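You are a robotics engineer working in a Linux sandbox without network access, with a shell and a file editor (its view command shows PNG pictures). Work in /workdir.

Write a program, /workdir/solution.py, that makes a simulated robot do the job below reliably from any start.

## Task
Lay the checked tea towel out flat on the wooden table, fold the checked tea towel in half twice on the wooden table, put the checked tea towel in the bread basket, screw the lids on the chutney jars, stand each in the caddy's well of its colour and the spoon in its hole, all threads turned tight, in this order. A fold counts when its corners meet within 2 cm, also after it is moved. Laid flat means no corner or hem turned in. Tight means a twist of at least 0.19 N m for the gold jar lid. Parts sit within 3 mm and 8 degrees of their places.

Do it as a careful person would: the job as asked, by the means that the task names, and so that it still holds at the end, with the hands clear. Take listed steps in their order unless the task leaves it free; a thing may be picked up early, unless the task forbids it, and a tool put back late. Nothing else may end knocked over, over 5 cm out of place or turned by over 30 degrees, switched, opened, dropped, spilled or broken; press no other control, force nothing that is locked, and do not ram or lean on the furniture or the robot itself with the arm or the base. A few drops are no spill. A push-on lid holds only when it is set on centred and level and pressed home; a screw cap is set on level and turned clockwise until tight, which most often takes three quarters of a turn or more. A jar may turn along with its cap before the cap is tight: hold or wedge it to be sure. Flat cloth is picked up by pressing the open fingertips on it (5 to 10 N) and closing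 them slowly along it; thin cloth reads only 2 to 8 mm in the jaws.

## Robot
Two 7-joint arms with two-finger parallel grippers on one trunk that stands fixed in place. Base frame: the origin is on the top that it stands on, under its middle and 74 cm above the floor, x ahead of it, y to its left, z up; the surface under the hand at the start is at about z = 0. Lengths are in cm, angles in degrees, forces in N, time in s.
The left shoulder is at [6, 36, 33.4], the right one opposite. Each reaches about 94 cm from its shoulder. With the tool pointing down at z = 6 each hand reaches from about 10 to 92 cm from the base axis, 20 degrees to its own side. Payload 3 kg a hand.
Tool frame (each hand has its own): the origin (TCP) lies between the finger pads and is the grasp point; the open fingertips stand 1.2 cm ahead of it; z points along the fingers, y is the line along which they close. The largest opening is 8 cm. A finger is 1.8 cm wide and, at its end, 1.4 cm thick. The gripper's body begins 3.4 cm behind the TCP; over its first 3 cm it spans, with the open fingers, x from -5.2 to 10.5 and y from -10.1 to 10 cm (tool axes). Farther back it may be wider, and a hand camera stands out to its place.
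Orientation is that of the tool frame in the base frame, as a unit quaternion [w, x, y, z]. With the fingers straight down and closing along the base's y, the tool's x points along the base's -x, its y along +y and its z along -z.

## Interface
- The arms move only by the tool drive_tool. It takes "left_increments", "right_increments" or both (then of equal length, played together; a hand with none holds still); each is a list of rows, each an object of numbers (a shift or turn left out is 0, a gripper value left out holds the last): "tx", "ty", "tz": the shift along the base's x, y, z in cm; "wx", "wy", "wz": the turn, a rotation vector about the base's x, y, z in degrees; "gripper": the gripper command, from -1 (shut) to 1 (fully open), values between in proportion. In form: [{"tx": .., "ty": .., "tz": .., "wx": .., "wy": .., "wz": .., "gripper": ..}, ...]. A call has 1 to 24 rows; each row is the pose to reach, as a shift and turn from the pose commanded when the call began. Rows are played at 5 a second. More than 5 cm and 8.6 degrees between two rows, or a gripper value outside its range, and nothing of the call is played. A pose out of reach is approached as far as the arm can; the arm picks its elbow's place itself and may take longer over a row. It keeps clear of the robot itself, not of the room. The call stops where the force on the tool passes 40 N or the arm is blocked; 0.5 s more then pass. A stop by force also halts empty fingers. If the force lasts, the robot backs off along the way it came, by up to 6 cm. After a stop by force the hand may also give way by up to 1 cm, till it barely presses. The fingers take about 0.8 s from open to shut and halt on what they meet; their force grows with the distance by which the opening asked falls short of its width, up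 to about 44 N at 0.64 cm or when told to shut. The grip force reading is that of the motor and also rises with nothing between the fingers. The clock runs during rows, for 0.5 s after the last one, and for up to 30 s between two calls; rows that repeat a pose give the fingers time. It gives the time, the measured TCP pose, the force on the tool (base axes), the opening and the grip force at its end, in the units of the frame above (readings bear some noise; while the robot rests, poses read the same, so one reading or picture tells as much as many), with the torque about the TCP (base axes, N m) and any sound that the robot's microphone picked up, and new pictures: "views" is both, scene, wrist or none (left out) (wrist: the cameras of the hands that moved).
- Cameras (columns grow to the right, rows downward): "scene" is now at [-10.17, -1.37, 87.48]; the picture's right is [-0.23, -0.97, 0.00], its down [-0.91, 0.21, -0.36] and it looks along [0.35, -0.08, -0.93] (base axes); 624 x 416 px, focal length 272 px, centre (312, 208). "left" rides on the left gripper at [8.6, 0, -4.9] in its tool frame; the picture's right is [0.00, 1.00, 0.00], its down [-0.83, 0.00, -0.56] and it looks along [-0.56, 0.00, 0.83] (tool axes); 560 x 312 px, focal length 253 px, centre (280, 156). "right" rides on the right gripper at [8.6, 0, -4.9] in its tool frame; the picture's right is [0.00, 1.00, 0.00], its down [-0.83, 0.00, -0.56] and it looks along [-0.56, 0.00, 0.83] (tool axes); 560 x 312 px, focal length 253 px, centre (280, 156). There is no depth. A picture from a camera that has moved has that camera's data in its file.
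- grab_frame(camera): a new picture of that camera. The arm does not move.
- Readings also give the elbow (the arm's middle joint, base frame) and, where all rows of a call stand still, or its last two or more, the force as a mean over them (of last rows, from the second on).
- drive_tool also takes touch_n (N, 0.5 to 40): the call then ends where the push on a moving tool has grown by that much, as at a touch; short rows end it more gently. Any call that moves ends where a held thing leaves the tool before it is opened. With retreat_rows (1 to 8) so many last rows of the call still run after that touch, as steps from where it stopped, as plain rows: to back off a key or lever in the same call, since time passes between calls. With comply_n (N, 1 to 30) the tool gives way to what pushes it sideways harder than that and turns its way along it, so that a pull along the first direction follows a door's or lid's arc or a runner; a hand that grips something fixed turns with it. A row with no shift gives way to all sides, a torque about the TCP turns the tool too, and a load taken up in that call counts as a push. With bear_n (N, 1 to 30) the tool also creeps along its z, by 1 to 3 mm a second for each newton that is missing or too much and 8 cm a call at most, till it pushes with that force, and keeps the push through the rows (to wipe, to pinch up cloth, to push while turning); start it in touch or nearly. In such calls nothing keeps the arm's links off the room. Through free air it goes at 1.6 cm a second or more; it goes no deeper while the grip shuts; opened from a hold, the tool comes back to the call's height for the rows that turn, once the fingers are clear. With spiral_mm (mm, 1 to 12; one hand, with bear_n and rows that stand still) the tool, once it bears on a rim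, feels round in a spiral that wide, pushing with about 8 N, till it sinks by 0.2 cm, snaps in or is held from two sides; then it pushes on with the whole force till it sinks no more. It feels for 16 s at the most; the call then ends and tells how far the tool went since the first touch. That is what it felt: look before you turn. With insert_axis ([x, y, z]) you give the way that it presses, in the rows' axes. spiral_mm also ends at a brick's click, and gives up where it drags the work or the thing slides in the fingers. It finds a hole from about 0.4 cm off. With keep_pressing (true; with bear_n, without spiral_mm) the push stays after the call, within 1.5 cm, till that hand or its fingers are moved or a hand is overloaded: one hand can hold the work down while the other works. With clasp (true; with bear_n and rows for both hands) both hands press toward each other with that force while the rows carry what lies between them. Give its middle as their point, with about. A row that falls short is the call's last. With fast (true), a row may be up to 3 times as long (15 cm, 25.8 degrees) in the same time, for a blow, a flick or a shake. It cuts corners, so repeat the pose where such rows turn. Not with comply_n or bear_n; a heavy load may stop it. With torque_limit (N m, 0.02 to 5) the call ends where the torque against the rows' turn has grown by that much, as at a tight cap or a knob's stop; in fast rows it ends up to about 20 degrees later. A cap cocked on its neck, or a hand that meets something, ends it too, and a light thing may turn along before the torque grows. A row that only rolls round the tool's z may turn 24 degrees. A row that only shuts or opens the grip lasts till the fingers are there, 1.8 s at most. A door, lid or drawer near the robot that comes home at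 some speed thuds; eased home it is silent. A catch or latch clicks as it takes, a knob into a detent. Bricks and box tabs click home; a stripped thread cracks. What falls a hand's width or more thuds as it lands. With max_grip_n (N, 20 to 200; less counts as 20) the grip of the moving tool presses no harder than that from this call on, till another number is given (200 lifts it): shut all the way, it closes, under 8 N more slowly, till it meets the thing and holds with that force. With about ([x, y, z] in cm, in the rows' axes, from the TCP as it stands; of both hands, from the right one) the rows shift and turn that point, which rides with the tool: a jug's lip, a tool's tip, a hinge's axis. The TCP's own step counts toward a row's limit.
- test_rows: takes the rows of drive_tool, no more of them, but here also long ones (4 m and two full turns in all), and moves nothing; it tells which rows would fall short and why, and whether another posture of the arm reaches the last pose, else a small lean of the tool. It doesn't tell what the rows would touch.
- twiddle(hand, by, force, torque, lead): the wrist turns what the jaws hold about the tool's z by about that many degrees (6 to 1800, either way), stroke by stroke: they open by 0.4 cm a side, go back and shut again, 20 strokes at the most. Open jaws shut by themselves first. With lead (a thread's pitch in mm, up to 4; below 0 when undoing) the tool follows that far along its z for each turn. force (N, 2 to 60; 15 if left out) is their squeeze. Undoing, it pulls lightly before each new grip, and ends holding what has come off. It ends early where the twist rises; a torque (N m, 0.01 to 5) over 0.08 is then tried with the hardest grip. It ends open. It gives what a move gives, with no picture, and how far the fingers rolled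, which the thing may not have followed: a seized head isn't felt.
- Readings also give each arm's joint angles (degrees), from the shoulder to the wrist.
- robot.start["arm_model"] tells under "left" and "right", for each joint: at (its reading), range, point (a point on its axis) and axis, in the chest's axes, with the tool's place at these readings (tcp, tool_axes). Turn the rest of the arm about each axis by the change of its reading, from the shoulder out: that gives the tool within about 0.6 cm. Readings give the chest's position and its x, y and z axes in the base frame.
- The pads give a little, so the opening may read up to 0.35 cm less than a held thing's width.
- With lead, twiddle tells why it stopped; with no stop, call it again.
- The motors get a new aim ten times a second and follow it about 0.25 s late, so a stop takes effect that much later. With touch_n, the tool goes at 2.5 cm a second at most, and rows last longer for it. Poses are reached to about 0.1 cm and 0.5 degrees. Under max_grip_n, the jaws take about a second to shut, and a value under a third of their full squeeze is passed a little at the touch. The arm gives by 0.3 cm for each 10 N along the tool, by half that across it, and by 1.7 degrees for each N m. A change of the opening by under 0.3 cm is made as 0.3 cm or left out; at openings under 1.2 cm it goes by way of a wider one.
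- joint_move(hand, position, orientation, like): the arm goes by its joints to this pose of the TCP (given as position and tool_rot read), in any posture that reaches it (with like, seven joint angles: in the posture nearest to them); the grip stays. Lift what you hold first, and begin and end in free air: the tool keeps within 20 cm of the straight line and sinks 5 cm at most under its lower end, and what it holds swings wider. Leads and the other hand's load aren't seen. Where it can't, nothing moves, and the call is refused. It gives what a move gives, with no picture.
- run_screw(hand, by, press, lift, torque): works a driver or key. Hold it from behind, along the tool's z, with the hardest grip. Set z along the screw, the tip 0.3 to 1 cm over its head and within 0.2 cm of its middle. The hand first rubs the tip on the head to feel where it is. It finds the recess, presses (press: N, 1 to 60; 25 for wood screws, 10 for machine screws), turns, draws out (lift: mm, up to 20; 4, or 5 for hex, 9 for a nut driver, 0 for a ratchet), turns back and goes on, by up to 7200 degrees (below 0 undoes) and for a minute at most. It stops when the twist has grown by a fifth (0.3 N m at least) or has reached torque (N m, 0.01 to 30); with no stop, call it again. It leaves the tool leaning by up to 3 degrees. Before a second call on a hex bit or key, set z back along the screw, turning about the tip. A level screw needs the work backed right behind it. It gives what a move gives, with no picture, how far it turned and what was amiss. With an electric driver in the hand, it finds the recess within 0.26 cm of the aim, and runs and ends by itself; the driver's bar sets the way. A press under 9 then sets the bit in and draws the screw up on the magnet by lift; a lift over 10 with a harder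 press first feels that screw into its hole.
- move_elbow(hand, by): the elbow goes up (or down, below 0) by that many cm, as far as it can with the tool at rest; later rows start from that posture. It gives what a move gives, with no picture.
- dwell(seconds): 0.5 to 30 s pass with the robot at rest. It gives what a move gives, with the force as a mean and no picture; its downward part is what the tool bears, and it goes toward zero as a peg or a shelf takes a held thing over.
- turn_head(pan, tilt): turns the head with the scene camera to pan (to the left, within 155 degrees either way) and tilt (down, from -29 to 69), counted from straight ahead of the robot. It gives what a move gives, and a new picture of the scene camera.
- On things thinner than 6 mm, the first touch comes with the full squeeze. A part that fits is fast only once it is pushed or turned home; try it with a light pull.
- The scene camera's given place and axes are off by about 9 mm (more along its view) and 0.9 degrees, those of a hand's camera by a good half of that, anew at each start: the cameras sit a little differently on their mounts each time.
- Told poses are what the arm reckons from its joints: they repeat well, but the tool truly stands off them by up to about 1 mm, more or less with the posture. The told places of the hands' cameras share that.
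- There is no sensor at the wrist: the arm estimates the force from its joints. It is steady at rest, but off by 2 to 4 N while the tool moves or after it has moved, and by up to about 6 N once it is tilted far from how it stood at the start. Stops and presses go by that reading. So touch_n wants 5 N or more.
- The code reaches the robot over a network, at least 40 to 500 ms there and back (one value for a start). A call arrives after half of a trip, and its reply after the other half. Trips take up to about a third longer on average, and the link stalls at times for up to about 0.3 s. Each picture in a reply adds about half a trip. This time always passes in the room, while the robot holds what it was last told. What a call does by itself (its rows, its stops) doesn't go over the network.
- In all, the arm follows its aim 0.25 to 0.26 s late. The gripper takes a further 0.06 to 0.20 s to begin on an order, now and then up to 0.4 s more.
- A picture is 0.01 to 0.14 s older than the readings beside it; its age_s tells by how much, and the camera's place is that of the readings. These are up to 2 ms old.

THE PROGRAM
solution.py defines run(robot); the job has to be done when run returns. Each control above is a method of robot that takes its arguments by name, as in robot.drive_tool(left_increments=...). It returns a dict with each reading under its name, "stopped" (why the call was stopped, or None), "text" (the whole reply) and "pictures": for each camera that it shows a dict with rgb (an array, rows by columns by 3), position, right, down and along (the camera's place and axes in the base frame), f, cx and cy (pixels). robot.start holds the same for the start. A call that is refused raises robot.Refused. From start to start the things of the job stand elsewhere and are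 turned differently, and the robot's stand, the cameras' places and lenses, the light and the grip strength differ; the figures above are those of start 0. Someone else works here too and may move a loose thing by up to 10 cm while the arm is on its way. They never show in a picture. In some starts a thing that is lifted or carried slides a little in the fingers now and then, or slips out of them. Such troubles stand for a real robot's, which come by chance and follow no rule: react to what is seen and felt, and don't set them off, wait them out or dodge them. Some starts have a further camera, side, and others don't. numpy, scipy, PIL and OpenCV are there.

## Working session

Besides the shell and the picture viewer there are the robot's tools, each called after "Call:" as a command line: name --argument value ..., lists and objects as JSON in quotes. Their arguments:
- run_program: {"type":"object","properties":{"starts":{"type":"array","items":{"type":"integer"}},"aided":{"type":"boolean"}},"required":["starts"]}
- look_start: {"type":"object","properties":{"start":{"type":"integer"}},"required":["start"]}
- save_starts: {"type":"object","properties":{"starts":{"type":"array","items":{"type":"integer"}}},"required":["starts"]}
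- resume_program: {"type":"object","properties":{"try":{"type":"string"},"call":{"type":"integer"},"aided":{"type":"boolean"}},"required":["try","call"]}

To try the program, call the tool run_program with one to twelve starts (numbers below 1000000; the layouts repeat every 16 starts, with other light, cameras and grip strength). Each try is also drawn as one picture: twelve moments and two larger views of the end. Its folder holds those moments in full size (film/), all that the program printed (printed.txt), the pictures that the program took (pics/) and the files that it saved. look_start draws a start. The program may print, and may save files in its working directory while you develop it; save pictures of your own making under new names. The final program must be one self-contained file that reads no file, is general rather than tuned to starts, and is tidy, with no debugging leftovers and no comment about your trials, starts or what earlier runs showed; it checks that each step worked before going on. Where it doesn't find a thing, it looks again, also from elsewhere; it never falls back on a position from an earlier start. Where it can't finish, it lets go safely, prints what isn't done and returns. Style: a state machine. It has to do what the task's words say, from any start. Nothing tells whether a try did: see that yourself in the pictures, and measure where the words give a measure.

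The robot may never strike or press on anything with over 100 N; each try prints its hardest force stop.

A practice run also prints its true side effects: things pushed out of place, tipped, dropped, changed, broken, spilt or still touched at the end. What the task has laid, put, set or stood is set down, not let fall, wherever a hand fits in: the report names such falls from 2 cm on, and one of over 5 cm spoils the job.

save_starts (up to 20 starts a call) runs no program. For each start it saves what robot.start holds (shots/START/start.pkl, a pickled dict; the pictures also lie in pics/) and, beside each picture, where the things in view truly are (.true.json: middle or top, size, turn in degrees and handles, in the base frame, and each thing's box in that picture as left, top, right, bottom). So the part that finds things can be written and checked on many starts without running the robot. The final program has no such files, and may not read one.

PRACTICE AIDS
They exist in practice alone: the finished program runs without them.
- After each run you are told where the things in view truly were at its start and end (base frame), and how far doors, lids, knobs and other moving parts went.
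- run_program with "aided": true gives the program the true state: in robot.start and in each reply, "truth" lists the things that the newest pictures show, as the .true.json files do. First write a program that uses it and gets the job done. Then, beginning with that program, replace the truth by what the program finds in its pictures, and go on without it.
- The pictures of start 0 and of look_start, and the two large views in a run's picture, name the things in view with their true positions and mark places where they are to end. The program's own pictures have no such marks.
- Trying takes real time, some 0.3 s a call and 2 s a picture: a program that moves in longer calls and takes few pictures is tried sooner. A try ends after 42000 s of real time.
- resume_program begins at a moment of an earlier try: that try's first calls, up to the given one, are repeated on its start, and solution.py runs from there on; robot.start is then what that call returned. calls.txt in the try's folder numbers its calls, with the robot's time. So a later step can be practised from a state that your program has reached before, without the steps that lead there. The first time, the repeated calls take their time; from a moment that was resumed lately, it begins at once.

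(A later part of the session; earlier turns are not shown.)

```bash
cd /workdir; cat src/g_towel.py
```

```text
# ---------------------------------------------------------------- the towel

CLEAR_AREA = vec(57.0, 29.2)  # the middle of the free part of the table that both hands reach
ROOM = vec(38.0, 5.0), vec(76.7, 53.0)  # the least and greatest x and y that the spread towel is slid to
HANG_HEIGHT = 53.0
EDGE_INSET, EDGE_OPENING = 3.9, 4.5  # how far inside an edge the inner finger is set, and the jaws' opening
CRUMPLED, FLAT, HALVED, QUARTERED, IN_BASKET = range(5)
SIZE = {FLAT: (WIDTH, LENGTH), HALVED: (WIDTH / 2 + 0.5, LENGTH + 0.3), QUARTERED: (WIDTH / 2 + 0.6, LENGTH / 2 + 0.6)}
TOLERANCE = {FLAT: 1.6, HALVED: 2.2, QUARTERED: 2.2}  # how far the outline may stray before a stage counts as lost
LAYERS = {CRUMPLED: 1, FLAT: 1, HALVED: 2, QUARTERED: 4}
TABLE_EDGE, OVERHANG = 50.4, 2.7  # the table's left edge, and how far cloth stands over it without drooping
PLACE = {FLAT: vec(59.5, 29.8), HALVED: vec(46.0, TABLE_EDGE + OVERHANG - 7.8), QUARTERED: vec(55.5, TABLE_EDGE + OVERHANG - 7.8)}
LEEWAY = {FLAT: (0.7, 0.9, 7.0), HALVED: (1.5, 0.4, 1.5), QUARTERED: (3.0, 0.7, 4.0)}  # in x, y and yaw
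FLAP = 4.3  # how much cloth a fold takes into the jaws
DRAWN_TO = 20.1  # how near the far edge comes to where the lifted one lay; nearer if the jaws took more
HOLD = 1.6  # how far from their ends corners are gripped by the faces
TURN_OVER = [(-0.9, 0.3, -95, -60), (-0.6, 0.65, -100, -35), (-0.1, 0.88, -110, -15), (0.4, 0.75, -110, -10),
             (0.75, 0.45, -110, 0), (0.93, 0.22, -100, 30), (1.0, 0.13, -100, 58)]  # ahead and up from the crease, lean, roll
SWEEP = [(4.9, 2.8, 1.05), (10.5, 8.3, 1.1), (20, 17.5, 1.2)]  # from the crease, from the open side, and up
GIVING, TAKING = pose((37, -14), 29, -60, 55), pose((38.15, -16.0), 27.2, -60, -60)
INTO_BASKET = [(23, 27, -58, -56, 0), (23, 24.5, -58, -56, 0), (18, 20, -58, -56, -10), (11.5, 13.5, -64, -48, -20),
               (5, 8, -75, -32, -22), (1.5, 5.3, -84, -20, -19), (0, 4.4, -87, -15, -17)]  # way still to go, z, yaw, lean, roll


def abreast(span, stations):
    """Paths for both hands side by side along y, from stations (x, y of the middle, z, tilt toward +x, lean).

    The lean tips the right hand, and with it its camera, over the towel and away from what stands beside it.
    """
    return {"left": [pose((x, y + span / 2), z, -90, 0, tilt) for x, y, z, tilt, _ in stations],
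            "right": [pose((x, y - span / 2), z, 90, -lean, -tilt) for x, y, z, tilt, lean in stations]}


def hanging_from(xy, z=HANG_HEIGHT):
    """The left hand's pose for holding the towel up over a place, leaning outward to keep the wrist low."""
    return pose(xy, z, heading(np.asarray(xy) - SHOULDER["left"]), 50 * z / HANG_HEIGHT)


def across_corner(corner, opening):
    """The grasp that closes across a corner's axis, with both fingers on the cloth."""
    return pose(corner.xy + (opening - 1.2) * toward(corner.inward), 0, corner.inward)


def along_edge(corner, side, offset=2.0):
    """The grasp that gathers an edge next to its corner; `side` is 1 for the corner's left edge, -1 for its right."""
    along, inward = corner.inward + 45 * side, corner.inward - 45 * side
    return pose(corner.xy + offset * toward(along) + (EDGE_INSET - EDGE_OPENING / 2) * toward(inward), 0, along)


def near_grasp(hand, corner):
    """The grasp at this hand's end of an edge that faces the robot."""
    return along_edge(corner, 1 if hand == "right" else -1)


class Fold:
    """Places the hands for the first fold. Distances count from `origin` along `way`, toward the edge that stays."""

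    HOLDS = {"left": (18.5, 0, 0.96), "right": (-17.5, -15, 1.0)}  # how far left of the middle, lean, a factor on heights

    def __init__(self, origin, way):
        self.origin, self.way = origin, way

    def point(self, along, left=0.0):
        return self.origin + np.multiply.outer(along, self.way) + np.multiply.outer(left, left_of(self.way))

    def pose(self, hand, along, z):
        side, lean, factor = self.HOLDS[hand]
        xy = self.point(along, side)
        return pose(xy, factor * z, nearest_turn(heading(-side * left_of(self.way)), mid_yaw(hand, xy)), lean)

    def paths(self, stations):
        return {hand: [self.pose(hand, *station) for station in stations] for hand in HANDS}


class TowelWork:
    """States for the towel. Each one returns the state that follows.

    The towel is hung from one corner to find the opposite one, stretched between these two to bring
    out a third, and spread from a long edge. Both hands fold it, and the right one trails it into the basket.
    """

    def __init__(self, worker):
        self.worker = worker
        self.stage = CRUMPLED
        self.towel = None
        self.box = None
        self.basket = None
        self.laid = self.smoothed = 0  # how often it was laid down since it hung, and smoothed since it was laid down
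        overview = Towel(View(worker.reading["pictures"]["scene"], Lens()), vec(37, -20), 55, last_row=np.inf)
        self.place = overview.centre if overview.found else CLEAR_AREA  # where the towel was last seen

    def undone(self):
        return ["laying the towel flat", "folding the towel once", "folding the towel again",
                "putting the towel in the basket"][self.stage:]

    # ---- looking

    def look(self, hand, xy, height, reach=32.0):
        """The towel as seen from above a place."""
        yaws = [0.0] if norm(xy - CLEAR_AREA) < 1 else heading(xy - SHOULDER[hand]) + vec(0, -40, 40)
        self.worker.travel(hand, [view_pose(xy - height * math.tan(math.radians(27.5 + lean)) * toward(yaw), height, yaw, lean)
                                  for lean in (-18.5, -5, 10) for yaw in yaws], over=14.0)
        return Towel(self.worker.view(hand), xy, reach)

    def look_over(self, xy):
        """The towel as seen over a place by the hand on that side, with the other one out of the way."""
        if xy[1] < -34:
            self.worker.park("left")
            return Towel(self.worker.look_down("right", xy, 42, -26.0, over=22.0), xy)
        self.worker.park("right")
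        if xy[1] > 36 and self.stage > FLAT:
            return Towel(self.worker.look_down("left", vec(min(xy[0], 64), xy[1]), 36, -26.0, yaws=(90, 70)), xy)
        return self.look("left", CLEAR_AREA if norm(xy - CLEAR_AREA) < 12 else xy, 47 if xy[1] > 0 else 38)

    def find_towel(self):
        """Looks from one place after another till a picture shows all of the towel."""
        places = [self.place, CLEAR_AREA, vec(35, 0), vec(28, -22), vec(35, -55), vec(30, 30)]
        for _ in range(9):
            xy = places.pop(0)
            with contextlib.suppress(OutOfReach):
                towel = self.look_over(xy)
                if towel.found and towel.area > 60:
                    self.towel, self.place = towel, towel.centre
                    if towel.whole or norm(towel.centre - xy) < 3:
                        return towel
                    places.insert(0, towel.centre)
            places.append(xy)
        raise Setback("the towel is not to be seen")

    def look_at_basket(self):
        """Looks down from one place after another till the basket is seen from above; returns that view."""
        places = [vec(25, -55), vec(30, -75), vec(30, -30), vec(50, -70)]
        places = places if self.basket is None else [self.basket.centre] + places
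        while places:
            xy = places.pop(0)
            with contextlib.suppress(OutOfReach):
                view = self.worker.look_down("right", xy, 42, -26.0, over=22.0)
                self.basket = find_basket(view, xy, 22)
                if self.basket is not None:
                    return view
        raise Setback("the basket is not to be seen")

    def look_close(self, hand):
        """The towel as the hand sees it from over its grasp; it has to lie where it was seen before."""
        here = self.worker.pose(hand)[:2]
        towel = Towel(self.worker.view(hand), here, 16.0)
        if towel.found:
            expected = self.towel.rim[towel.grid.at(towel.in_sight, self.towel.rim) > 0.9]
            gaps = np.linalg.norm(expected[::3, None] - towel.outline[::3], axis=2).min(axis=1)
            if len(gaps) and np.percentile(gaps, 60) < 1.2:
                return towel
        raise Setback("the towel is no longer where it was")

    def confirm(self, hand, corner):
        """The same corner as the hand's camera sees it from close by."""
        return next((seen for seen in self.look_close(hand).corners() if norm(seen.xy - corner.xy) < 2.0), corner)

    def misfit(self, stage):
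        """How far the towel's outline is from the rectangle that it makes at this stage."""
        self.box, stray = self.towel.rectangle()
        size = vec(self.box.depth, self.box.breadth)
        return max(stray, *np.abs((size if stage == FLAT else np.sort(size)) - SIZE[stage]))

    def way_back(self):
        """The shift in x and y and the turn that bring the towel to the place for its next step."""
        x, y = PLACE[self.stage] - self.box.centre
        return vec(min(x, ROOM[1][0] - self.box.corners()[:, 0].max()), y, -self.box.yaw)

    def near_edge(self):
        """The true corners of a long edge that faces the robot, one for each hand, or None."""
        for right, left in itertools.permutations(self.towel.corners(0.55), 2):
            along = heading(left.xy - right.xy)
            turns = (nearest_turn(right.inward - along + 45, 0), nearest_turn(left.inward - along + 135, 0))
            if LENGTH - 3.5 < norm(left.xy - right.xy) < LENGTH + 1 and abs(along - 90) < 30 and max(map(abs, turns)) < 33:
                return {"left": left, "right": right}
        return None

    def free_corner(self, hand):
        """A corner of the towel, or else one of its tips, that this hand can pinch; or None.

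        Hung from a corner whose long edge is its right one, the towel later shows a long edge uppermost.
        """
        towel = self.towel
        tips = [towel.tip(toward(heading(vec(55, 10) - towel.centre) + turn)) for turn in (0, 60, -60, 120, -120, 180)]
        return next((corner for corner in sorted(towel.corners(0.6), key=towel.long_side) + tips
                     if norm(corner.xy - SHOULDER[hand]) > 42 and self.placed(hand, across_corner(corner, 5.0)) is not None), None)

    # ---- handling

    def placed(self, hand, grasp):
        """The grasp within the wrist's range, leant and turned as little as keeps the hand clear; or None."""
        middle = mid_yaw(hand, grasp)
        yaws = np.clip(nearest_turn(grasp[3], middle) + vec(0, 15, -15, 30, -30), middle - YAW_RANGE, middle + YAW_RANGE)
        options = [pose(grasp, 1.3, yaw, lean) for yaw in yaws for lean in (0, -8, -15, -25)]
        return next((p for p in options if self.worker.is_free(p) and 33 < norm(p[:2] - SHOULDER[hand]) < 78), None)

    def hover(self, grasps, opening):
        """Brings the hands over their grasps; returns these as the hands can take them."""
        grasps = {hand: self.placed(hand, p) for hand, p in grasps.items()}
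        if any(p is None for p in grasps.values()):
            raise Setback("there is no room for the hand at the towel")
        for hand in sorted(grasps):
            self.worker.travel(hand, at_height(grasps[hand], 13), over=13, opening=opening)
        return grasps

    def pinch_corner(self, hand, corner):
        """Pinches a corner across its axis, a little wider and farther in after each miss."""
        for opening in (5.0, 5.5, 6.0):
            grasp = self.hover({hand: across_corner(corner, opening)}, opening)[hand]
            corner = self.confirm(hand, corner)
            if self.worker.pinch({hand: pose(across_corner(corner, opening), *grasp[2:])}, opening):
                return
        raise Setback("the towel's corner could not be pinched")

    def pinch_edges(self, corners, grasp_at):
        """Pinches next to these corners, given for each hand. A hand that misses tries again, wider."""
        grasps = self.hover({hand: grasp_at(hand, corner) for hand, corner in corners.items()}, EDGE_OPENING)
        grasps = {hand: pose(grasp_at(hand, self.confirm(hand, corners[hand])), *p[2:]) for hand, p in grasps.items()}
        for extra in (0.0, 0.5, 1.0):
            if self.worker.pinch(grasps, EDGE_OPENING + extra):
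                return
            grasps = {hand: p for hand, p in grasps.items() if not self.worker.has_cloth(hand)}
        raise Setback("the towel could not be pinched")

    def span(self):
        return norm(self.worker.pose("left")[:2] - self.worker.pose("right")[:2])

    def tauten(self, longest):
        """Draws the left hand away from the right till the cloth pulls; returns how far apart they end."""
        worker = self.worker
        left, right = worker.pose("left"), worker.pose("right")
        if not worker.move(left=pose((left[0], right[1] + longest), *left[2:]), step=0.4, opening=0, touch_n=6):
            worker.move(left=shifted(worker.pose("left"), (0, -1.0)), opening=0)
        worker.check_cloth(*HANDS)
        return self.span()

    def slide(self, xy, shift, turn, yaw):
        """Presses the left hand's open fingertips on the towel here, draws it along and turns it."""
        worker = self.worker
        yaws = nearest_turn(yaw, mid_yaw("left", xy) - turn / 2, 180) + vec(0, 30, -30, 60, -60, 90, -90)
        presses = [pose(xy, 0, yaw, 15 * math.cos(math.radians(yaw)) * (xy[0] > 60)) for yaw in yaws]
        presses = [at_height(p, contact_height(p, LAYERS[self.stage]) - 0.3) for p in presses]
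        press = next((p for p in presses if all(worker.is_free(shifted(p, k * shift, 0, k * turn), 8.0) for k in (0, 0.5, 1))), None)
        if press is None:
            raise Setback("there is no room for the hand at the towel")
        worker.travel("left", at_height(press, 3), over=12, opening=8.0)
        worker.move(left=press, step=0.3)
        shares = np.linspace(0, 1, 1 + min(MAX_ROWS, int(1 + norm(shift) / 0.7 + abs(turn) / 2)))[1:]
        worker.play({"left": [dict(zip(ROW_KEYS, vec(*(k * shift), 0, 0, 0, k * (2 - k) * turn))) for k in shares]})
        worker.lift("left", 10)
        self.place = self.place + shift

    def draw(self, shift, turn=0.0):
        """Slides and turns the towel: a spread one by its leading side, a strip nearer to the end that has farther to go."""
        box, offset = self.box, np.zeros(2)
        if self.stage <= FLAT:
            shares = np.abs([unit(shift) @ box.ahead, unit(shift) @ box.left])
            room = (vec(box.depth, box.breadth) / 2 - np.maximum(3.0, 1.5 + 5.4 * shares[::-1])) / (shares + 1e-6)
            offset = room.min() * unit(shift)
        elif self.stage == HALVED:
            offset = np.clip(turn * shift[1] / 4, -4, 9) * box.ahead
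        way = shift + norm(offset) * toward(heading(offset) + turn) - offset
        self.slide(box.centre + offset, way, turn, box.yaw + 90 if self.stage == HALVED else heading(shift))

    def grip_overhang(self, grasp):
< truncated lines 268-321 >
...he stroke's end."""
        worker, press = self.worker, pose(xy, FINGERTIP + 2.4 * PLY, heading(stroke) - 90)
        worker.travel("left", shifted(press, -stroke, 4), over=press[2] + 6, opening=0)
        worker.move(left=[shifted(press, -stroke, 0.7), shifted(press, z=0.25)], step=1.0)
        worker.move(left=[shifted(press, z=-0.25), shifted(press, z=0.4)], step=0.3)
        worker.lift("left", 8)

    # ---- states

    def survey(self):
        """Looks at the towel and picks the step that brings it on from how it lies."""
        towel = self.find_towel()
        if self.stage == HALVED and self.misfit(HALVED) < 4 and WIDTH < self.box.depth < LENGTH - 0.4 and self.smoothed < 2:
            return self.stretch_strip
        if self.stage == CRUMPLED or self.misfit(self.stage) > TOLERANCE[self.stage]:
            self.stage = FLAT if self.misfit(FLAT) < 1.0 and towel.evenness(self.box) > 0.78 else CRUMPLED
        if self.stage == HALVED and self.box.breadth > self.box.depth:
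            return self.turn_strip
        if self.stage != CRUMPLED:
            if (np.abs(self.way_back()) > LEEWAY[self.stage]).any():
                return self.bring_back
            return {FLAT: self.fold_once, HALVED: self.fold_again, QUARTERED: self.take_corners}[self.stage]
        if self.laid and self.smoothed < 2 and self.misfit(FLAT) < 5.5:
            return self.smooth
        edge = self.near_edge()
        if edge and self.laid < 3 and all(self.placed(hand, near_grasp(hand, edge[hand])) is not None for hand in HANDS):
            return self.lay_flat
        return self.hang_from_corner

    def fetch(self):
        """Draws a towel that the left hand cannot reach toward the middle of the table."""
        worker = self.worker
        corner = self.free_corner("right")
        if corner is None:
            raise Setback("the towel lies out of reach")
        worker.park("left")
        self.pinch_corner("right", corner)
        held = worker.pose("right")
        worker.carry(right=[at_height(held, 14), pose((39, max(held[1], -30)), 16, 0), pose((41, 2), 4, 45)])
        worker.release(["right"])
        self.place = vec(38, -12)
        return self.survey

    def hang_from_corner(self):
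        """Lifts the towel by one corner and trails it down, so that the opposite corner comes to lie at its end."""
        worker, towel = self.worker, self.towel
        corner = self.free_corner("left")
        if corner is None:
            return self.fetch
        worker.park("right")
        self.pinch_corner("left", corner)
        start, held = vec(42, -14), worker.pose("left")
        over = np.clip(towel.centre, (34, -24), (49, 36))
        worker.carry(left=[at_height(held, 8), hanging_from((held[:2] + over) / 2, 26), hanging_from(over),
                           hanging_from((41, (over[1] + start[1]) / 2)), hanging_from(start)], step=4.0)
        self.place, self.laid = CLEAR_AREA, 0
        worker.carry(left=[hanging_from((43, -8), 41), pose((47, 16), 27, -70, 20), pose((54, 51), 14, -90)], step=3.0)
        return self.stretch_diagonal

    def stretch_diagonal(self):
        """Takes the towel's end with the right hand and lays it down from its diagonal, the side corners trailing."""
        worker = self.worker
        self.towel = self.look("right", vec(49, 18), 32)
        if not self.towel.found:
            raise Setback("the towel's end is not to be seen")
        self.pinch_corner("right", self.towel.tip(vec(0, -1)))
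        worker.carry(**abreast(32, [(48, 29, 18, 0, 0), (47, 24, 31, 0, 0)]))
        span = self.tauten(45)
        y = 8.0 + span / 2
        worker.carry(**abreast(span, [(56, y, 31, 25, 15), (71, y, 31, 55, 15)]), step=4.0)
        paths = abreast(span, [(71, y, 25, 55, 20), (65, y, 21, 40, 20), (55, y, 12, 15, 15), (45, y, 4.5, 0, 5)])
        paths["left"].append(pose((41, 47), 3, -90))
        paths["right"].append(pose((40, 7), 3, 90))
        worker.carry(**paths, step=2.5)
        worker.release(["left"])
        return self.spread_from_edge

    def spread_from_edge(self):
        """Takes the other end of the long edge that the right hand holds, and spreads the towel from that edge.

        That edge has to lie uppermost, or the other half of the towel would hang over it.
        """
        worker = self.worker
        self.towel = towel = self.look("left", CLEAR_AREA, 47)
        held = worker.pose("right")[:2]
        corners = [corner for corner in towel.corners() if corner.xy[0] > held[0] + 8] if towel.found else []
        corner = max(corners, key=lambda corner: norm(corner.xy - held), default=None)
        if corner is None or not 28 < norm(corner.xy - held) < 40 or towel.skew(corner) > 5:
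            worker.release(["right"])
            return self.survey
        self.pinch_edges({"left": corner}, lambda _, seen: shifted(along_edge(seen, -1, 1.3), yaw=180))

        def across(span, stations):
            return {"left": [pose((x, y + span / 2), z, 0, 0.3 * lean, -25) for x, y, z, lean in stations],
                    "right": [pose((x, y - span / 2), z, 90 + lean / 2, lean) for x, y, z, lean in stations]}

        worker.carry(left=[at_height(worker.pose("left"), 8)], right=[pose((44, 10), 10, 90)])
        worker.carry(**across(29, [(48, 25, 22, 0), (44, 25, 35, -20)]))
        worker.carry(**across(self.tauten(32) - 1, [(39, 27.5, 35, -40), (39, 27.5, 34, -40)]))
        worker.call("dwell", seconds=2.0)  # from rest, a brisk start leaves the hem behind, so that it is not turned under
        worker.carry(left=[pose((48.5, 43), 26, 0, -12, -25), pose((57, 44), 18, 0, 5, -25), pose((64, 45), 9.5, 5, 15, -15),
                           pose((68, 45), 3.5, 10, 15)],
                     right=[pose((48.5, 12), 26, 70, -40), pose((55, 14), 17, 85, -30, -6), pose((61.5, 17), 9, 100, -18, -13),
                            pose((65, 18), 3.5, 115, -7, -20)], step=4.5)
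        worker.release(HANDS)
        return self.survey

    def lay_flat(self):
        """Takes the clean near edge by both ends and lays the towel down toward the robot."""
        worker = self.worker
        self.pinch_edges(self.near_edge(), near_grasp)
        span, y = LENGTH - 4.2, CLEAR_AREA[1]
        worker.carry(**abreast(min(span, self.span()), [(47, y, 18, 0, 0), (52, y, 33, 15, 15)]), step=4.0)
        worker.carry(**abreast(span, [(73, y, 33, 55, 15)]), step=3.0)
        worker.call("dwell", seconds=2.0)  # a hem that swings forward as it lands is turned under
        worker.carry(**abreast(span, [(73, y, 30.5, 55, 15), (69, y, 28, 50, 15), (65, y, 24.7, 40, 15)]), step=1.2)
        worker.carry(**abreast(span, [(57, y, 17, 20, 10), (46, y, 5, 0, 0), (42, y, 1.75, 0, 0)]), step=2.5)
        worker.play({hand: [{"tx": -w / 2, "gripper": gripper_value(w)} for w in (0, 1.25, 2.5, 2.5)] for hand in HANDS})
        worker.release(HANDS, 2.5)
        self.laid, self.smoothed = self.laid + 1, 0
        return self.survey

    def smooth(self):
        """Draws out what is tucked under: slides the towel away from its near edge, and next time from its worst corner."""
        corners = self.box.corners()
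        worst = max(corners, key=lambda xy: np.linalg.norm(self.towel.outline - xy, axis=1).min())
        away = np.sign(self.box.centre - worst) if self.smoothed else self.box.ahead
        self.smoothed += 1
        self.draw(np.clip(4.3 * away, ROOM[0] - corners.min(axis=0), ROOM[1] - corners.max(axis=0)))
        return self.survey

    def bring_back(self):
        """Slides the towel to where the hands can work on it."""
        shift, turn = self.way_back()[:2], self.way_back()[2]
        if abs(turn) > LEEWAY[self.stage][2] and norm(shift) < 2.5:  # cloth follows a small turn only while it slides
            shift = shift + 3.5 * unit(CLEAR_AREA - (5, 0) - PLACE[self.stage])
        self.draw(shift, turn)
        return self.survey

    def fold_once(self):
        """Lifts the near edge, which draws the far one within reach, and lays it on that."""
        worker, half = self.worker, WIDTH / 2
        fold = Fold(self.box.point(-half, 0), self.box.ahead)
        self.take_edge(fold)
        self.stage = CRUMPLED
        worker.carry(**fold.paths([(FLAP, 8), (2.5, 11.1), (2.0, 18.5)]), step=2.5)
        worker.carry(**fold.paths([(DRAWN_TO - half, 14.5)]), step=2.0)
        edge, way = self.far_edge(fold.point(DRAWN_TO), fold.way)
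        flap = FLAP + float(np.clip(0.8 * (fold.point(DRAWN_TO) - edge) @ fold.way, -1.5, 1.5))
        fold, radius = Fold(edge, way), half - flap
        arc = [(along * radius - half, FINGERTIP + up * radius) for along, up in ((0.12, 1.14), (0.43, 0.94), (0.78, 0.48))]
        worker.carry(**fold.paths(arc + [(-flap - 0.9, 4.4), (-flap - 0.2, 3.1)]), step=2.0)
        self.wipe_open(fold, flap)
        self.stage, self.place, self.smoothed = HALVED, fold.point(-half / 2), 0
        worker.park("right")
        for side, turn, length in ((-1, 0, 2.5), (1, 35, 3.5)):
            self.stroke_down(fold.point(-1.0, side * (LENGTH / 2 - 1.0)), length * toward(heading(way) + turn))
        return self.survey

    def turn_strip(self):
        """Turns the halved towel till its open side nearly faces the table's edge."""
        press = self.box.point(1.0, 2.3)
        self.slide(press, vec(44, 43) - press, 80 - self.box.yaw, self.box.yaw - 20)
        return self.survey

    def stretch_strip(self):
        """Draws a ridge out of the halved towel."""
        self.smoothed += 1
        self.slide(self.box.point(self.box.depth / 2 - 4, 0), 3 * self.box.ahead, 0, self.box.yaw)
        return self.survey

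    def fold_again(self):
        """Takes the near pair of corners where it stands over the table's edge, and turns it over onto the far pair."""
        worker, box, radius = self.worker, self.box, LENGTH / 2 - HOLD
        self.grip_overhang(pose(box.point(-radius, 6.5), 0, 90, -100, -80))
        crease = worker.pose("left")[:2] + (radius + 0.4) * box.ahead - 0.3 * box.left
        self.stage = CRUMPLED
        worker.carry(left=[pose(crease + ahead * radius * box.ahead, up * radius, 90, lean, roll)
                           for ahead, up, lean, roll in TURN_OVER], step=2.0)
        self.let_go_outward()
        self.stage, self.place = QUARTERED, box.point(LENGTH / 4, 0)
        return self.open_flap

    def let_go_outward(self):
        """Opens the left hand upward at the table's edge, and draws the lower finger out."""
        worker, end = self.worker, self.worker.pose("left")
        widths = vec(0.8, 1.6, 2.4, 2.4)
        worker.play_grips({"left": [end] + [shifted(end, z=width / 2) for width in widths]}, widths)
        worker.move(left=[shifted(end, (-0.5, 4), 1.2), pose((end[0] - 6, end[1] + 7), 14, 90, -90), pose((52, 50), 28, 90)], step=3.0)

    def open_flap(self):
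        """The half that was turned over by one corner trails its other one; a finger sweeps that into place."""
        for _ in range(3):
            towel = self.find_towel()
            self.box, stray = towel.rectangle()
            box = self.box
            if abs(box.depth - LENGTH / 2) > 5 or abs(box.yaw) > 20:
                break
            if stray < 1.5 and towel.evenness(box) > 0.6:
                self.draw(vec(0, TABLE_EDGE - 1.0 - box.corners()[:, 1].max()))  # the fold is judged with all of it on the table
                break
            path = [pose(box.corners()[1] + ahead * box.ahead - right * box.left, FINGERTIP + up, box.yaw - 20)
                    for ahead, right, up in SWEEP]
            self.worker.travel("left", at_height(path[0], 8), over=12, opening=0)
            self.worker.move(left=path, step=1.0)
            self.worker.lift("left", 12)
        return self.survey

    def take_corners(self):
        """Lifts the folded towel by the faces of all four corners."""
        self.grip_overhang(pose(self.box.corners()[2] - (HOLD + 0.3, 0), 0, -52, 52, -80))
        self.stage, held, inward = CRUMPLED, self.worker.pose("left")[:2], toward(-142)
        self.worker.carry(left=[pose(held + way * inward, z, -52, 52, roll)
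                                for way, z, roll in ((0, 4, -60), (3, 11, -35), (8, 19, -12), (12, 27, 0))], step=2.5)
        return self.hand_over

    def hand_over(self):
        """The right hand grips the towel just below the corners."""
        worker, outward = self.worker, toward(GIVING[3])
        self.look_at_basket()
        worker.travel("right", shifted(TAKING, 12 * outward, 5), over=34, opening=7.0)
        worker.carry(left=GIVING)
        self.place = GIVING[:2]
        worker.move(right=TAKING, step=1.5)
        worker.shut_gently("right")
        worker.grip("left", 3.0)
        worker.move(left=shifted(GIVING, -12 * outward, 8))
        worker.park("left")
        return self.put_in_basket

    def put_in_basket(self):
        """Lays the towel down along the basket's diagonal and lets go just over its floor."""
        worker, basket = self.worker, self.basket
        end, back = basket.point(7.0, 3.7), toward(basket.yaw - 147)
        path = [pose(end + distance * back, z, basket.yaw + yaw, lean, roll) for distance, z, yaw, lean, roll in INTO_BASKET]
        worker.carry(right=path[0])
        worker.call("dwell", seconds=1.5)
        seen = find_basket(worker.view("right"), basket.centre, 14)
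        if seen is not None and norm(seen.centre - basket.centre) > 2.0:
            self.basket = seen
            return self.put_in_basket
        self.place = basket.centre
        worker.carry(right=path[1:-1], step=2.0)
        worker.move(right=path[-1], step=0.5, opening=0, touch_n=10)
        worker.release(["right"], 3.0, 8.0)
        self.stage = QUARTERED
        return self.check_basket

    def check_basket(self):
        towel = Towel(self.look_at_basket(), self.basket.centre, z=BASKET_FLOOR + 1.0)
        if towel.found:
            self.place = towel.centre
            local = (towel.outline - self.basket.centre) @ np.array([self.basket.ahead, self.basket.left]).T
            if (np.abs(local) < vec(BASKET_LENGTH, BASKET_WIDTH) / 2 + 1.0).all():
                self.stage = IN_BASKET
                return None
        raise Setback("the towel does not lie inside the basket")

    def recover(self):
        """Lays down what the hands still hold, and gets them clear."""
        worker = self.worker
        holding = [hand for hand in HANDS if worker.has_cloth(hand) and worker.pose(hand)[2] > 10]
        for hand in HANDS:
            if hand not in holding:
                worker.release([hand])
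                worker.park(hand)
        if holding:
            high = float(np.clip(max(worker.pose(hand)[2] for hand in holding), 12, 35))
            paths = abreast(float(np.clip(self.span(), 20, 28)), [(46, 27, high, 0, 0), (53, 27, 3.5, 0, 0)])
            worker.move(**{hand: paths[hand] for hand in holding}, step=3.0)
            self.place = CLEAR_AREA
            worker.release(holding)
```

```bash
cd /workdir; sed -n 266,324p src/g_towel.py; cat src/z_main.py; cat src/f_robot.py
```

```text
    def grip_overhang(self, grasp):
        """Takes all layers that stand over the table's edge by their faces. Drawing back as it closes combs their tips out."""
        worker = self.worker
        grasp = pose((grasp[0], TABLE_EDGE + FINGERTIP + 0.25), 0.1, *grasp[3:])
        worker.move(left=[pose(grasp, 22, grasp[3]), shifted(grasp, (0, 8), 11), shifted(grasp, (0, 5))], opening=6.5)
        worker.move(left=grasp, step=1.0, touch_n=8)
        worker.shut_gently("left", vec(0, 0.5, 0.4))

    def take_edge(self, fold):
        """Scoops up the cloth next to both ends of the edge that is to be folded over."""
        worker, missing = self.worker, HANDS
        if not all(worker.is_free(fold.pose(hand, FLAP - 2.75, FINGERTIP)) for hand in HANDS):
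            raise Setback("there is no room for the hands at the towel")
        for hand, z in zip(HANDS, (13, 8)):
            worker.travel(hand, fold.pose(hand, FLAP - 2.75, z), over=z + 2, opening=5.5)
        self.look_close("left")
        for _ in range(3):
            worker.scoop({hand: fold.pose(hand, FLAP, 0) for hand in missing}, -fold.way, 5.5)
            missing = [hand for hand in missing if not worker.has_cloth(hand)]
            if not missing:
                return
        raise Setback("the towel's edge could not be taken")

    def far_edge(self, guess, way):
        """The middle of the edge that trails on the table, and the way toward it; each camera gives what is near it."""
        points = [np.empty((0, 2))]
        for hand in HANDS:
            towel = Towel(self.worker.view(hand), guess, LENGTH / 2 + 12, z=0.25, last_row=np.inf)
            if towel.found:
                points.append(towel.rim[np.abs((towel.rim - self.worker.pose(hand)[:2]) @ left_of(way)) < 19])
        return fit_end(np.concatenate(points), guess, way, LENGTH)

    def wipe_open(self, fold, flap):
        """Lets go of a folded-over edge. The trailing finger catches its turned-back hem, lifts it over and presses it.

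        A step gives that finger's place from where the cloth was pinned, its height over the cloth and the jaws' opening.
        """
        back_off = [(-0.9, 1.3, 2.0), (-1.5, 1.3, 4.0), (-2.0, 1.3, 6.0)] + [(-2.2, 1.3, 8.0)] * 4
        stroke = [(-2.2, 0.6), (-2.2, 0.25), (-1.4, 0.2), (-0.6, 0.2), (0.2, 0.2), (0.9, 0.25), (1.6, 0.4), (2.3, 0.7),
                  (3.0, 0.95), (3.7, 0.9), (4.2, 0.6)] + [(FLAP, up) for up in (0.25, 0.0, -0.2, -0.28, 1.0, 3.0)]

        def at(hand, along, up, width):
            roll = np.interp(along, (0.2, 3.0), (4, 13))
            p = fold.pose(hand, along + np.interp(along, (0, FLAP), (-flap, -FLAP)) + width / 2, 0)
            slope = math.sin(math.radians(roll))
            z = contact_height(p, 2) + up + (width / 2 + 1.4) * slope
            return tipped(shifted(p, -FINGERTIP * slope * fold.way, z), fold.way, roll)

        for steps in (back_off, [(along, up, np.clip(6.3 - along, 2.7, 8.0)) for along, up in stroke]):
            self.worker.play_grips({hand: [self.worker.pose(hand)] + [at(hand, *step) for step in steps] for hand in HANDS},
                                   [step[2] for step in steps])
        self.worker.move(**{hand: shifted(self.worker.pose(hand), -3 * fold.way, 8) for hand in HANDS})

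    def stroke_down(self, xy, stroke):
        """Strokes a corner flat with the left hand's shut fingers, and presses it at the stroke's end."""
        worker, press = self.worker, pose(xy, FINGERTIP + 2.4 * PLY, heading(stroke) - 90)
        worker.travel("left", shifted(press, -stroke, 4), over=press[2] + 6, opening=0)
        worker.move(left=[shifted(press, -stroke, 0.7), shifted(press, z=0.25)], step=1.0)


# ---------------------------------------------------------------- the state machine

def work_through(work, state, restart, patience):
    """Runs states till one returns None. After a setback it recovers and goes on from `restart`."""
    for _ in range(patience):
        try:
            state = state()
        except Setback as setback:
            print(f"{state.__name__}: {setback}")
            with contextlib.suppress(Setback):
                work.recover()
            state = restart
        if state is None:
            return True
    return False


def run(robot):
    worker = Worker(robot)
    towel, jars = TowelWork(worker), JarWork(worker)

    def get_ready():
        jars.calibrate_cameras()
        jars.search("left", jars.take_stock, "a jar, a lid or the caddy")
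        worker.posts = [(*xy, *size) for xy in jars.jars.values() for size in ((5.0, 2.7), (2.7, 5.7))]

    for work, state, patience in ((jars, get_ready, 4), (towel, towel.survey, 70), (jars, jars.choose_step, 40)):
        if not work_through(work, state, state, patience):
            for let_go in (work.recover, jars.put_spoon_back):
                with contextlib.suppress(Setback):
                    let_go()
            break
    for hand in HANDS:
        with contextlib.suppress(Setback):
            worker.park(hand)
    undone = towel.undone() + jars.undone()
    print("Not done: " + "; ".join(undone) + "." if undone else "The job is done.")


# ---------------------------------------------------------------- planning moves

FINGERTIP = 1.24  # how far the TCP stands over what the fingertips touch
PLY = 0.1  # how thick one layer of cloth is
PARKED = {"left": pose((48, 40), 30, -20), "right": pose((38, -52), 30, 30)}
PLAIN_POSTURE = {"left": [5, -20, 0, 145, 0, 55, -25], "right": [-27, -30, 0, 155, 0, 55, -57]}  # joint angles when parked
HUB = {"left": pose((32, 10), 22, -60), "right": pose((25, 6), 18, 80)}
ROBOT_POSTS = [(6, 36, 9.5, 60), (6, -36, 9.5, 60), (0, 0, 7.5, 90)]  # x, y, radius and height
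WRIST_POINTS = [(*(radius * toward(angle)), z) for angle in range(0, 360, 30)
                for radius, z in ((4.5, -11), (5, -16), (6, -21), (6, -27))]
WALL = 78.3
STAND_FRONT, STAND_END, STAND_TOP, STAND_SLOPE = 50.0, 3.0, 26.6, 2.1  # the wedge that is left to the leaflet


def hand_points(opening):
    """Points on the outside of the fingers, the gripper's body and its camera, in tool axes."""
    fingers = [(x, side * (opening / 2 + y), z) for side in (-1, 1) for x in (-0.9, 0.9)
               for z, thickness in ((1.2, 1.4), (-1.0, 2.0), (-3.4, 2.8)) for y in (0, thickness)]
    body = [(x, y, z) for x in (-3.2, 0, 3.2) for y in np.linspace(-10.2, 10.2, 11) for z in (-3.4, -10)]
    camera = [(x, y, -4.7) for x in (-5.4, 5.5, 8, 10.9) for y in (-2, 0, 2)]
    return np.array(fingers + body + camera)


def clearance(p, opening, posts):
    """The least gap between the hand at this pose and a number of upright posts."""
    points, posts = rotation(p).apply(hand_points(opening)) + p[:3], np.array(posts + ROBOT_POSTS)
    beside = np.linalg.norm(points[:, None, :2] - posts[:, :2], axis=2) - posts[:, 2]
    return float(np.maximum(beside, points[:, None, 2] - posts[:, 3]).min())


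def room_at_back(p):
    """The least gap between the hand and wrist at this pose and the wall or the leaflet before it."""
    x, y, z = (rotation(p).apply(np.r_[hand_points(5.0), WRIST_POINTS]) + p[:3]).T
    before = (z - STAND_SLOPE * (x - STAND_FRONT)) / math.hypot(1, STAND_SLOPE)
    return float(min(np.max([y - STAND_END, z - STAND_TOP, before], axis=0).min(), WALL - x.max()))


def contact_height(p, layers):
    """How high the TCP stands when the fingertips meet so many layers of cloth."""
    lean = math.radians(abs(p[4]))
    return FINGERTIP * math.cos(lean) + 0.9 * math.sin(lean) + 0.04 + PLY * layers


def tipped(p, direction, angle):
    """The pose rolled so that the fingers tip toward this direction, which lowers the finger on the other side."""
    return pose(p, p[2], p[3], p[4], math.copysign(angle, direction @ toward(p[3] + 90)))


class Worker(Arms):
    """The arms together with their cameras."""

    def __init__(self, robot):
        super().__init__(robot)
        self.lenses = {hand: Lens() for hand in HANDS}
        self.posts = []  # what stands on the table and is to be kept clear of

    def view(self, hand):
        return View(self.call("grab_frame", camera=hand)["pictures"][hand], self.lenses[hand])

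    def is_free(self, p, opening=5.5):
        return min(room_at_back(p), clearance(p, opening, self.posts)) > 0.3

    def route(self, hand, goal, over):
        """A clear way to the goal that stays at the height `over` or above and is in reach, or None."""
        now = self.pose(hand)
        rise, arrive = (at_height(p, max(p[2], over)) for p in (now, goal))
        hub = at_height(HUB[hand], max(HUB[hand][2], over))
        margin = min(3.0, room_at_back(now), max(0.5, room_at_back(goal))) - 0.3
        retreats = [shifted(now, shift, 4) for shift in (16 * unit(SHOULDER[hand] + (25, 0) - now[:2]), (-18, 0))]
        before = pose((min(goal[0], STAND_FRONT - 8), goal[1]), *arrive[2:])
        for path in ([rise, arrive, goal], [rise, pose(hub, hub[2], *now[3:]), hub, before, arrive, goal],
                     *([shifted(now, z=2), p, at_height(p, max(p[2], over)), arrive, goal] for p in retreats)):
            passed = np.concatenate([np.linspace(a, b, 15) for a, b in zip(path, path[1:])])
            if min(map(room_at_back, passed)) > margin and self.reaches(hand, path):
                return path
        return None

    def travel(self, hand, goals, over=16.0, **options):
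        """Goes to the first of these poses that can be reached, and returns it."""
        for _ in range(2):
            for goal in np.atleast_2d(goals):
                path = self.route(hand, goal, over)
                if path is not None:
                    with contextlib.suppress(OutOfReach):
                        self.move(**{hand: path}, **options)
                        return goal
            self.raise_elbows(*HANDS)
            self.unwind(hand)
        raise OutOfReach(f"the {hand} hand cannot reach {np.round(np.atleast_2d(goals)[0], 1).tolist()}")

    def raise_elbows(self, *hands):
        """Brings back elbows that have swung sideways, where they hinder both arms."""
        for hand in hands:
            with contextlib.suppress(Setback):
                self.call("move_elbow", hand=hand, by=20.0)

    def unwind(self, hand):
        """Parks an empty hand by its joints if the arm has wound itself up toward their ends."""
        if np.abs(self.reading[hand + "_joint angles"][:3]).max() > 110 and not self.holds(hand, 0.1, 6.0):
            x, y, z, w = map(float, rotation(PARKED[hand]).as_quat())
            with contextlib.suppress(Setback):
                self.call("joint_move", hand=hand, position=PARKED[hand][:3].tolist(), orientation=[w, x, y, z],
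                          like=PLAIN_POSTURE[hand])

    def look_down(self, hand, xy, height, lean=-22.0, over=16.0, yaws=(45, 10, 80, -25, 120)):
        """A picture from straight above a place."""
        side = 1 if hand == "right" else -1
        self.travel(hand, [view_pose(xy, height, side * yaw, lean) for yaw in yaws], over)
        return self.view(hand)

    def feel_down(self, hand, z, step=0.5, force=6):
        """Lowers the hand toward this height till it touches something; returns the height where it stands."""
        self.move(**{hand: at_height(self.pose(hand), z)}, step=step, touch_n=force)
        return self.pose(hand)[2]

    def holds(self, hand, least, most):
        return least < self.width(hand) < most and self.reading[hand + "_gripper_force"] > 2

    def park(self, hand):
        if norm(self.pose(hand)[:3] - PARKED[hand][:3]) > 1:
            self.travel(hand, PARKED[hand], over=22.0)
            self.unwind(hand)
            self.raise_elbows(hand)

    def pinch(self, grasps, opening, layers=1):
        """Presses the open fingertips on flat cloth and closes them slowly along it; tells whether they hold it."""
        touch = {hand: contact_height(p, layers) for hand, p in grasps.items()}
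        self.press_down({hand: at_height(p, touch[hand]) for hand, p in grasps.items()}, opening)
        rise = {hand: float(np.clip(self.pose(hand)[2] - touch[hand], -0.15, 0.6)) for hand in grasps}
        for _ in range(3):
            widths = np.r_[np.linspace(opening, 0, math.ceil(opening / 0.72) + 1)[1:], 0, 0]
            if self.play({hand: [{"gripper": gripper_value(width), "tx": 0.001 * i, "tz": rise[hand]}
                                 for i, width in enumerate(widths)] for hand in grasps}):
                break
            opening, rise = max(0.1, *(self.width(hand) for hand in grasps)), dict.fromkeys(grasps, -0.1)
        self.move(**{hand: at_height(self.pose(hand), touch[hand] + 2.0) for hand in grasps}, opening=0, step=1.5)
        return all(self.has_cloth(hand) for hand in grasps)

    def press_down(self, touching, opening):
        """Eases the open fingertips down to a little below these poses, where they bear with about 7 N."""
        self.move(**{hand: shifted(p, z=2.5) for hand, p in touching.items()}, opening=opening, step=3.0)
        descent = [{"tz": z - 2.5} for z in (1.5, 0.8, 0.45, 0.3, 0.2, 0.1, 0.0, -0.1, -0.2, -0.27, -0.27)]
        self.play(dict.fromkeys(touching, descent))

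    def scoop(self, pins, outward, opening):
        """Takes up an edge of the towel.

        One finger pins it at the place given for the hand, while the other one, on the `outward`
        side, scrapes along the table toward it.
        """
        step, press = 0.13, 0.2  # how much higher the pinning finger stands, and the extra press while closing

        def at(pin, width):
            roll = math.atan2(step, max(width, 1.5) + 1.4)
            z = contact_height(pin, 0) - 0.04 + step - width / 2 * math.sin(roll)
            return tipped(pose(pin[:2] + max(width, 0.8) / 2 * outward, z, *pin[3:]), -outward, math.degrees(roll))

        widths = np.r_[opening, np.linspace(opening, 0, 11), 0, 0]
        for share in (1.0, 0.5, 0.0):
            self.press_down({hand: at(pin, opening) for hand, pin in pins.items()}, opening)
            if self.play_grips({hand: [at(pin, opening)] + [shifted(at(pin, width), z=-share * press) for width in widths]
                                for hand, pin in pins.items()}, widths):
                break
        self.move(**{hand: pose(self.pose(hand), 3.5, *pin[3:]) for hand, pin in pins.items()}, opening=0, step=1.5)

    def play_grips(self, paths, widths):
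        """Goes from the first pose of each path through the others, a row each, with these openings of the jaws."""
        return self.play({hand: [dict(row, gripper=gripper_value(width), tx=row["tx"] + 0.001 * i)
                                 for i, (row, width) in enumerate(zip(rows_along(path), widths))]
                          for hand, path in paths.items()})

    def shut_gently(self, hand, shift=vec(0, 0, 0)):
        """Closes the jaws slowly on the cloth between them, while the hand moves by so much."""
        shares = vec(1, 0.84, 0.68, 0.53, 0.39, 0.27, 0.16, 0.06, 0, 0)
        self.play_grips({hand: [self.pose(hand) + (1 - share) * np.r_[shift, 0, 0, 0] for share in shares]},
                        self.width(hand) * shares[1:])
        self.grip(hand, 0)
        self.check_cloth(hand)

    def has_cloth(self, hand):
        return self.holds(hand, 0.1, 2.5)

    def check_cloth(self, *hands):
        for hand in hands:
            if not self.has_cloth(hand):
                raise Setback(f"the {hand} hand has no hold on the towel")

    def carry(self, step=3.0, **paths):
        self.move(step=step, opening=0, **paths)
        self.check_cloth(*paths)

    def release(self, hands, opening=3.5, z=12.0):
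        """Opens the fingers and raises the hands straight up."""
        self.play({hand: [{"gripper": gripper_value(opening)}] for hand in hands})
        self.move(**{hand: at_height(self.pose(hand), max(z, self.pose(hand)[2])) for hand in hands})
```

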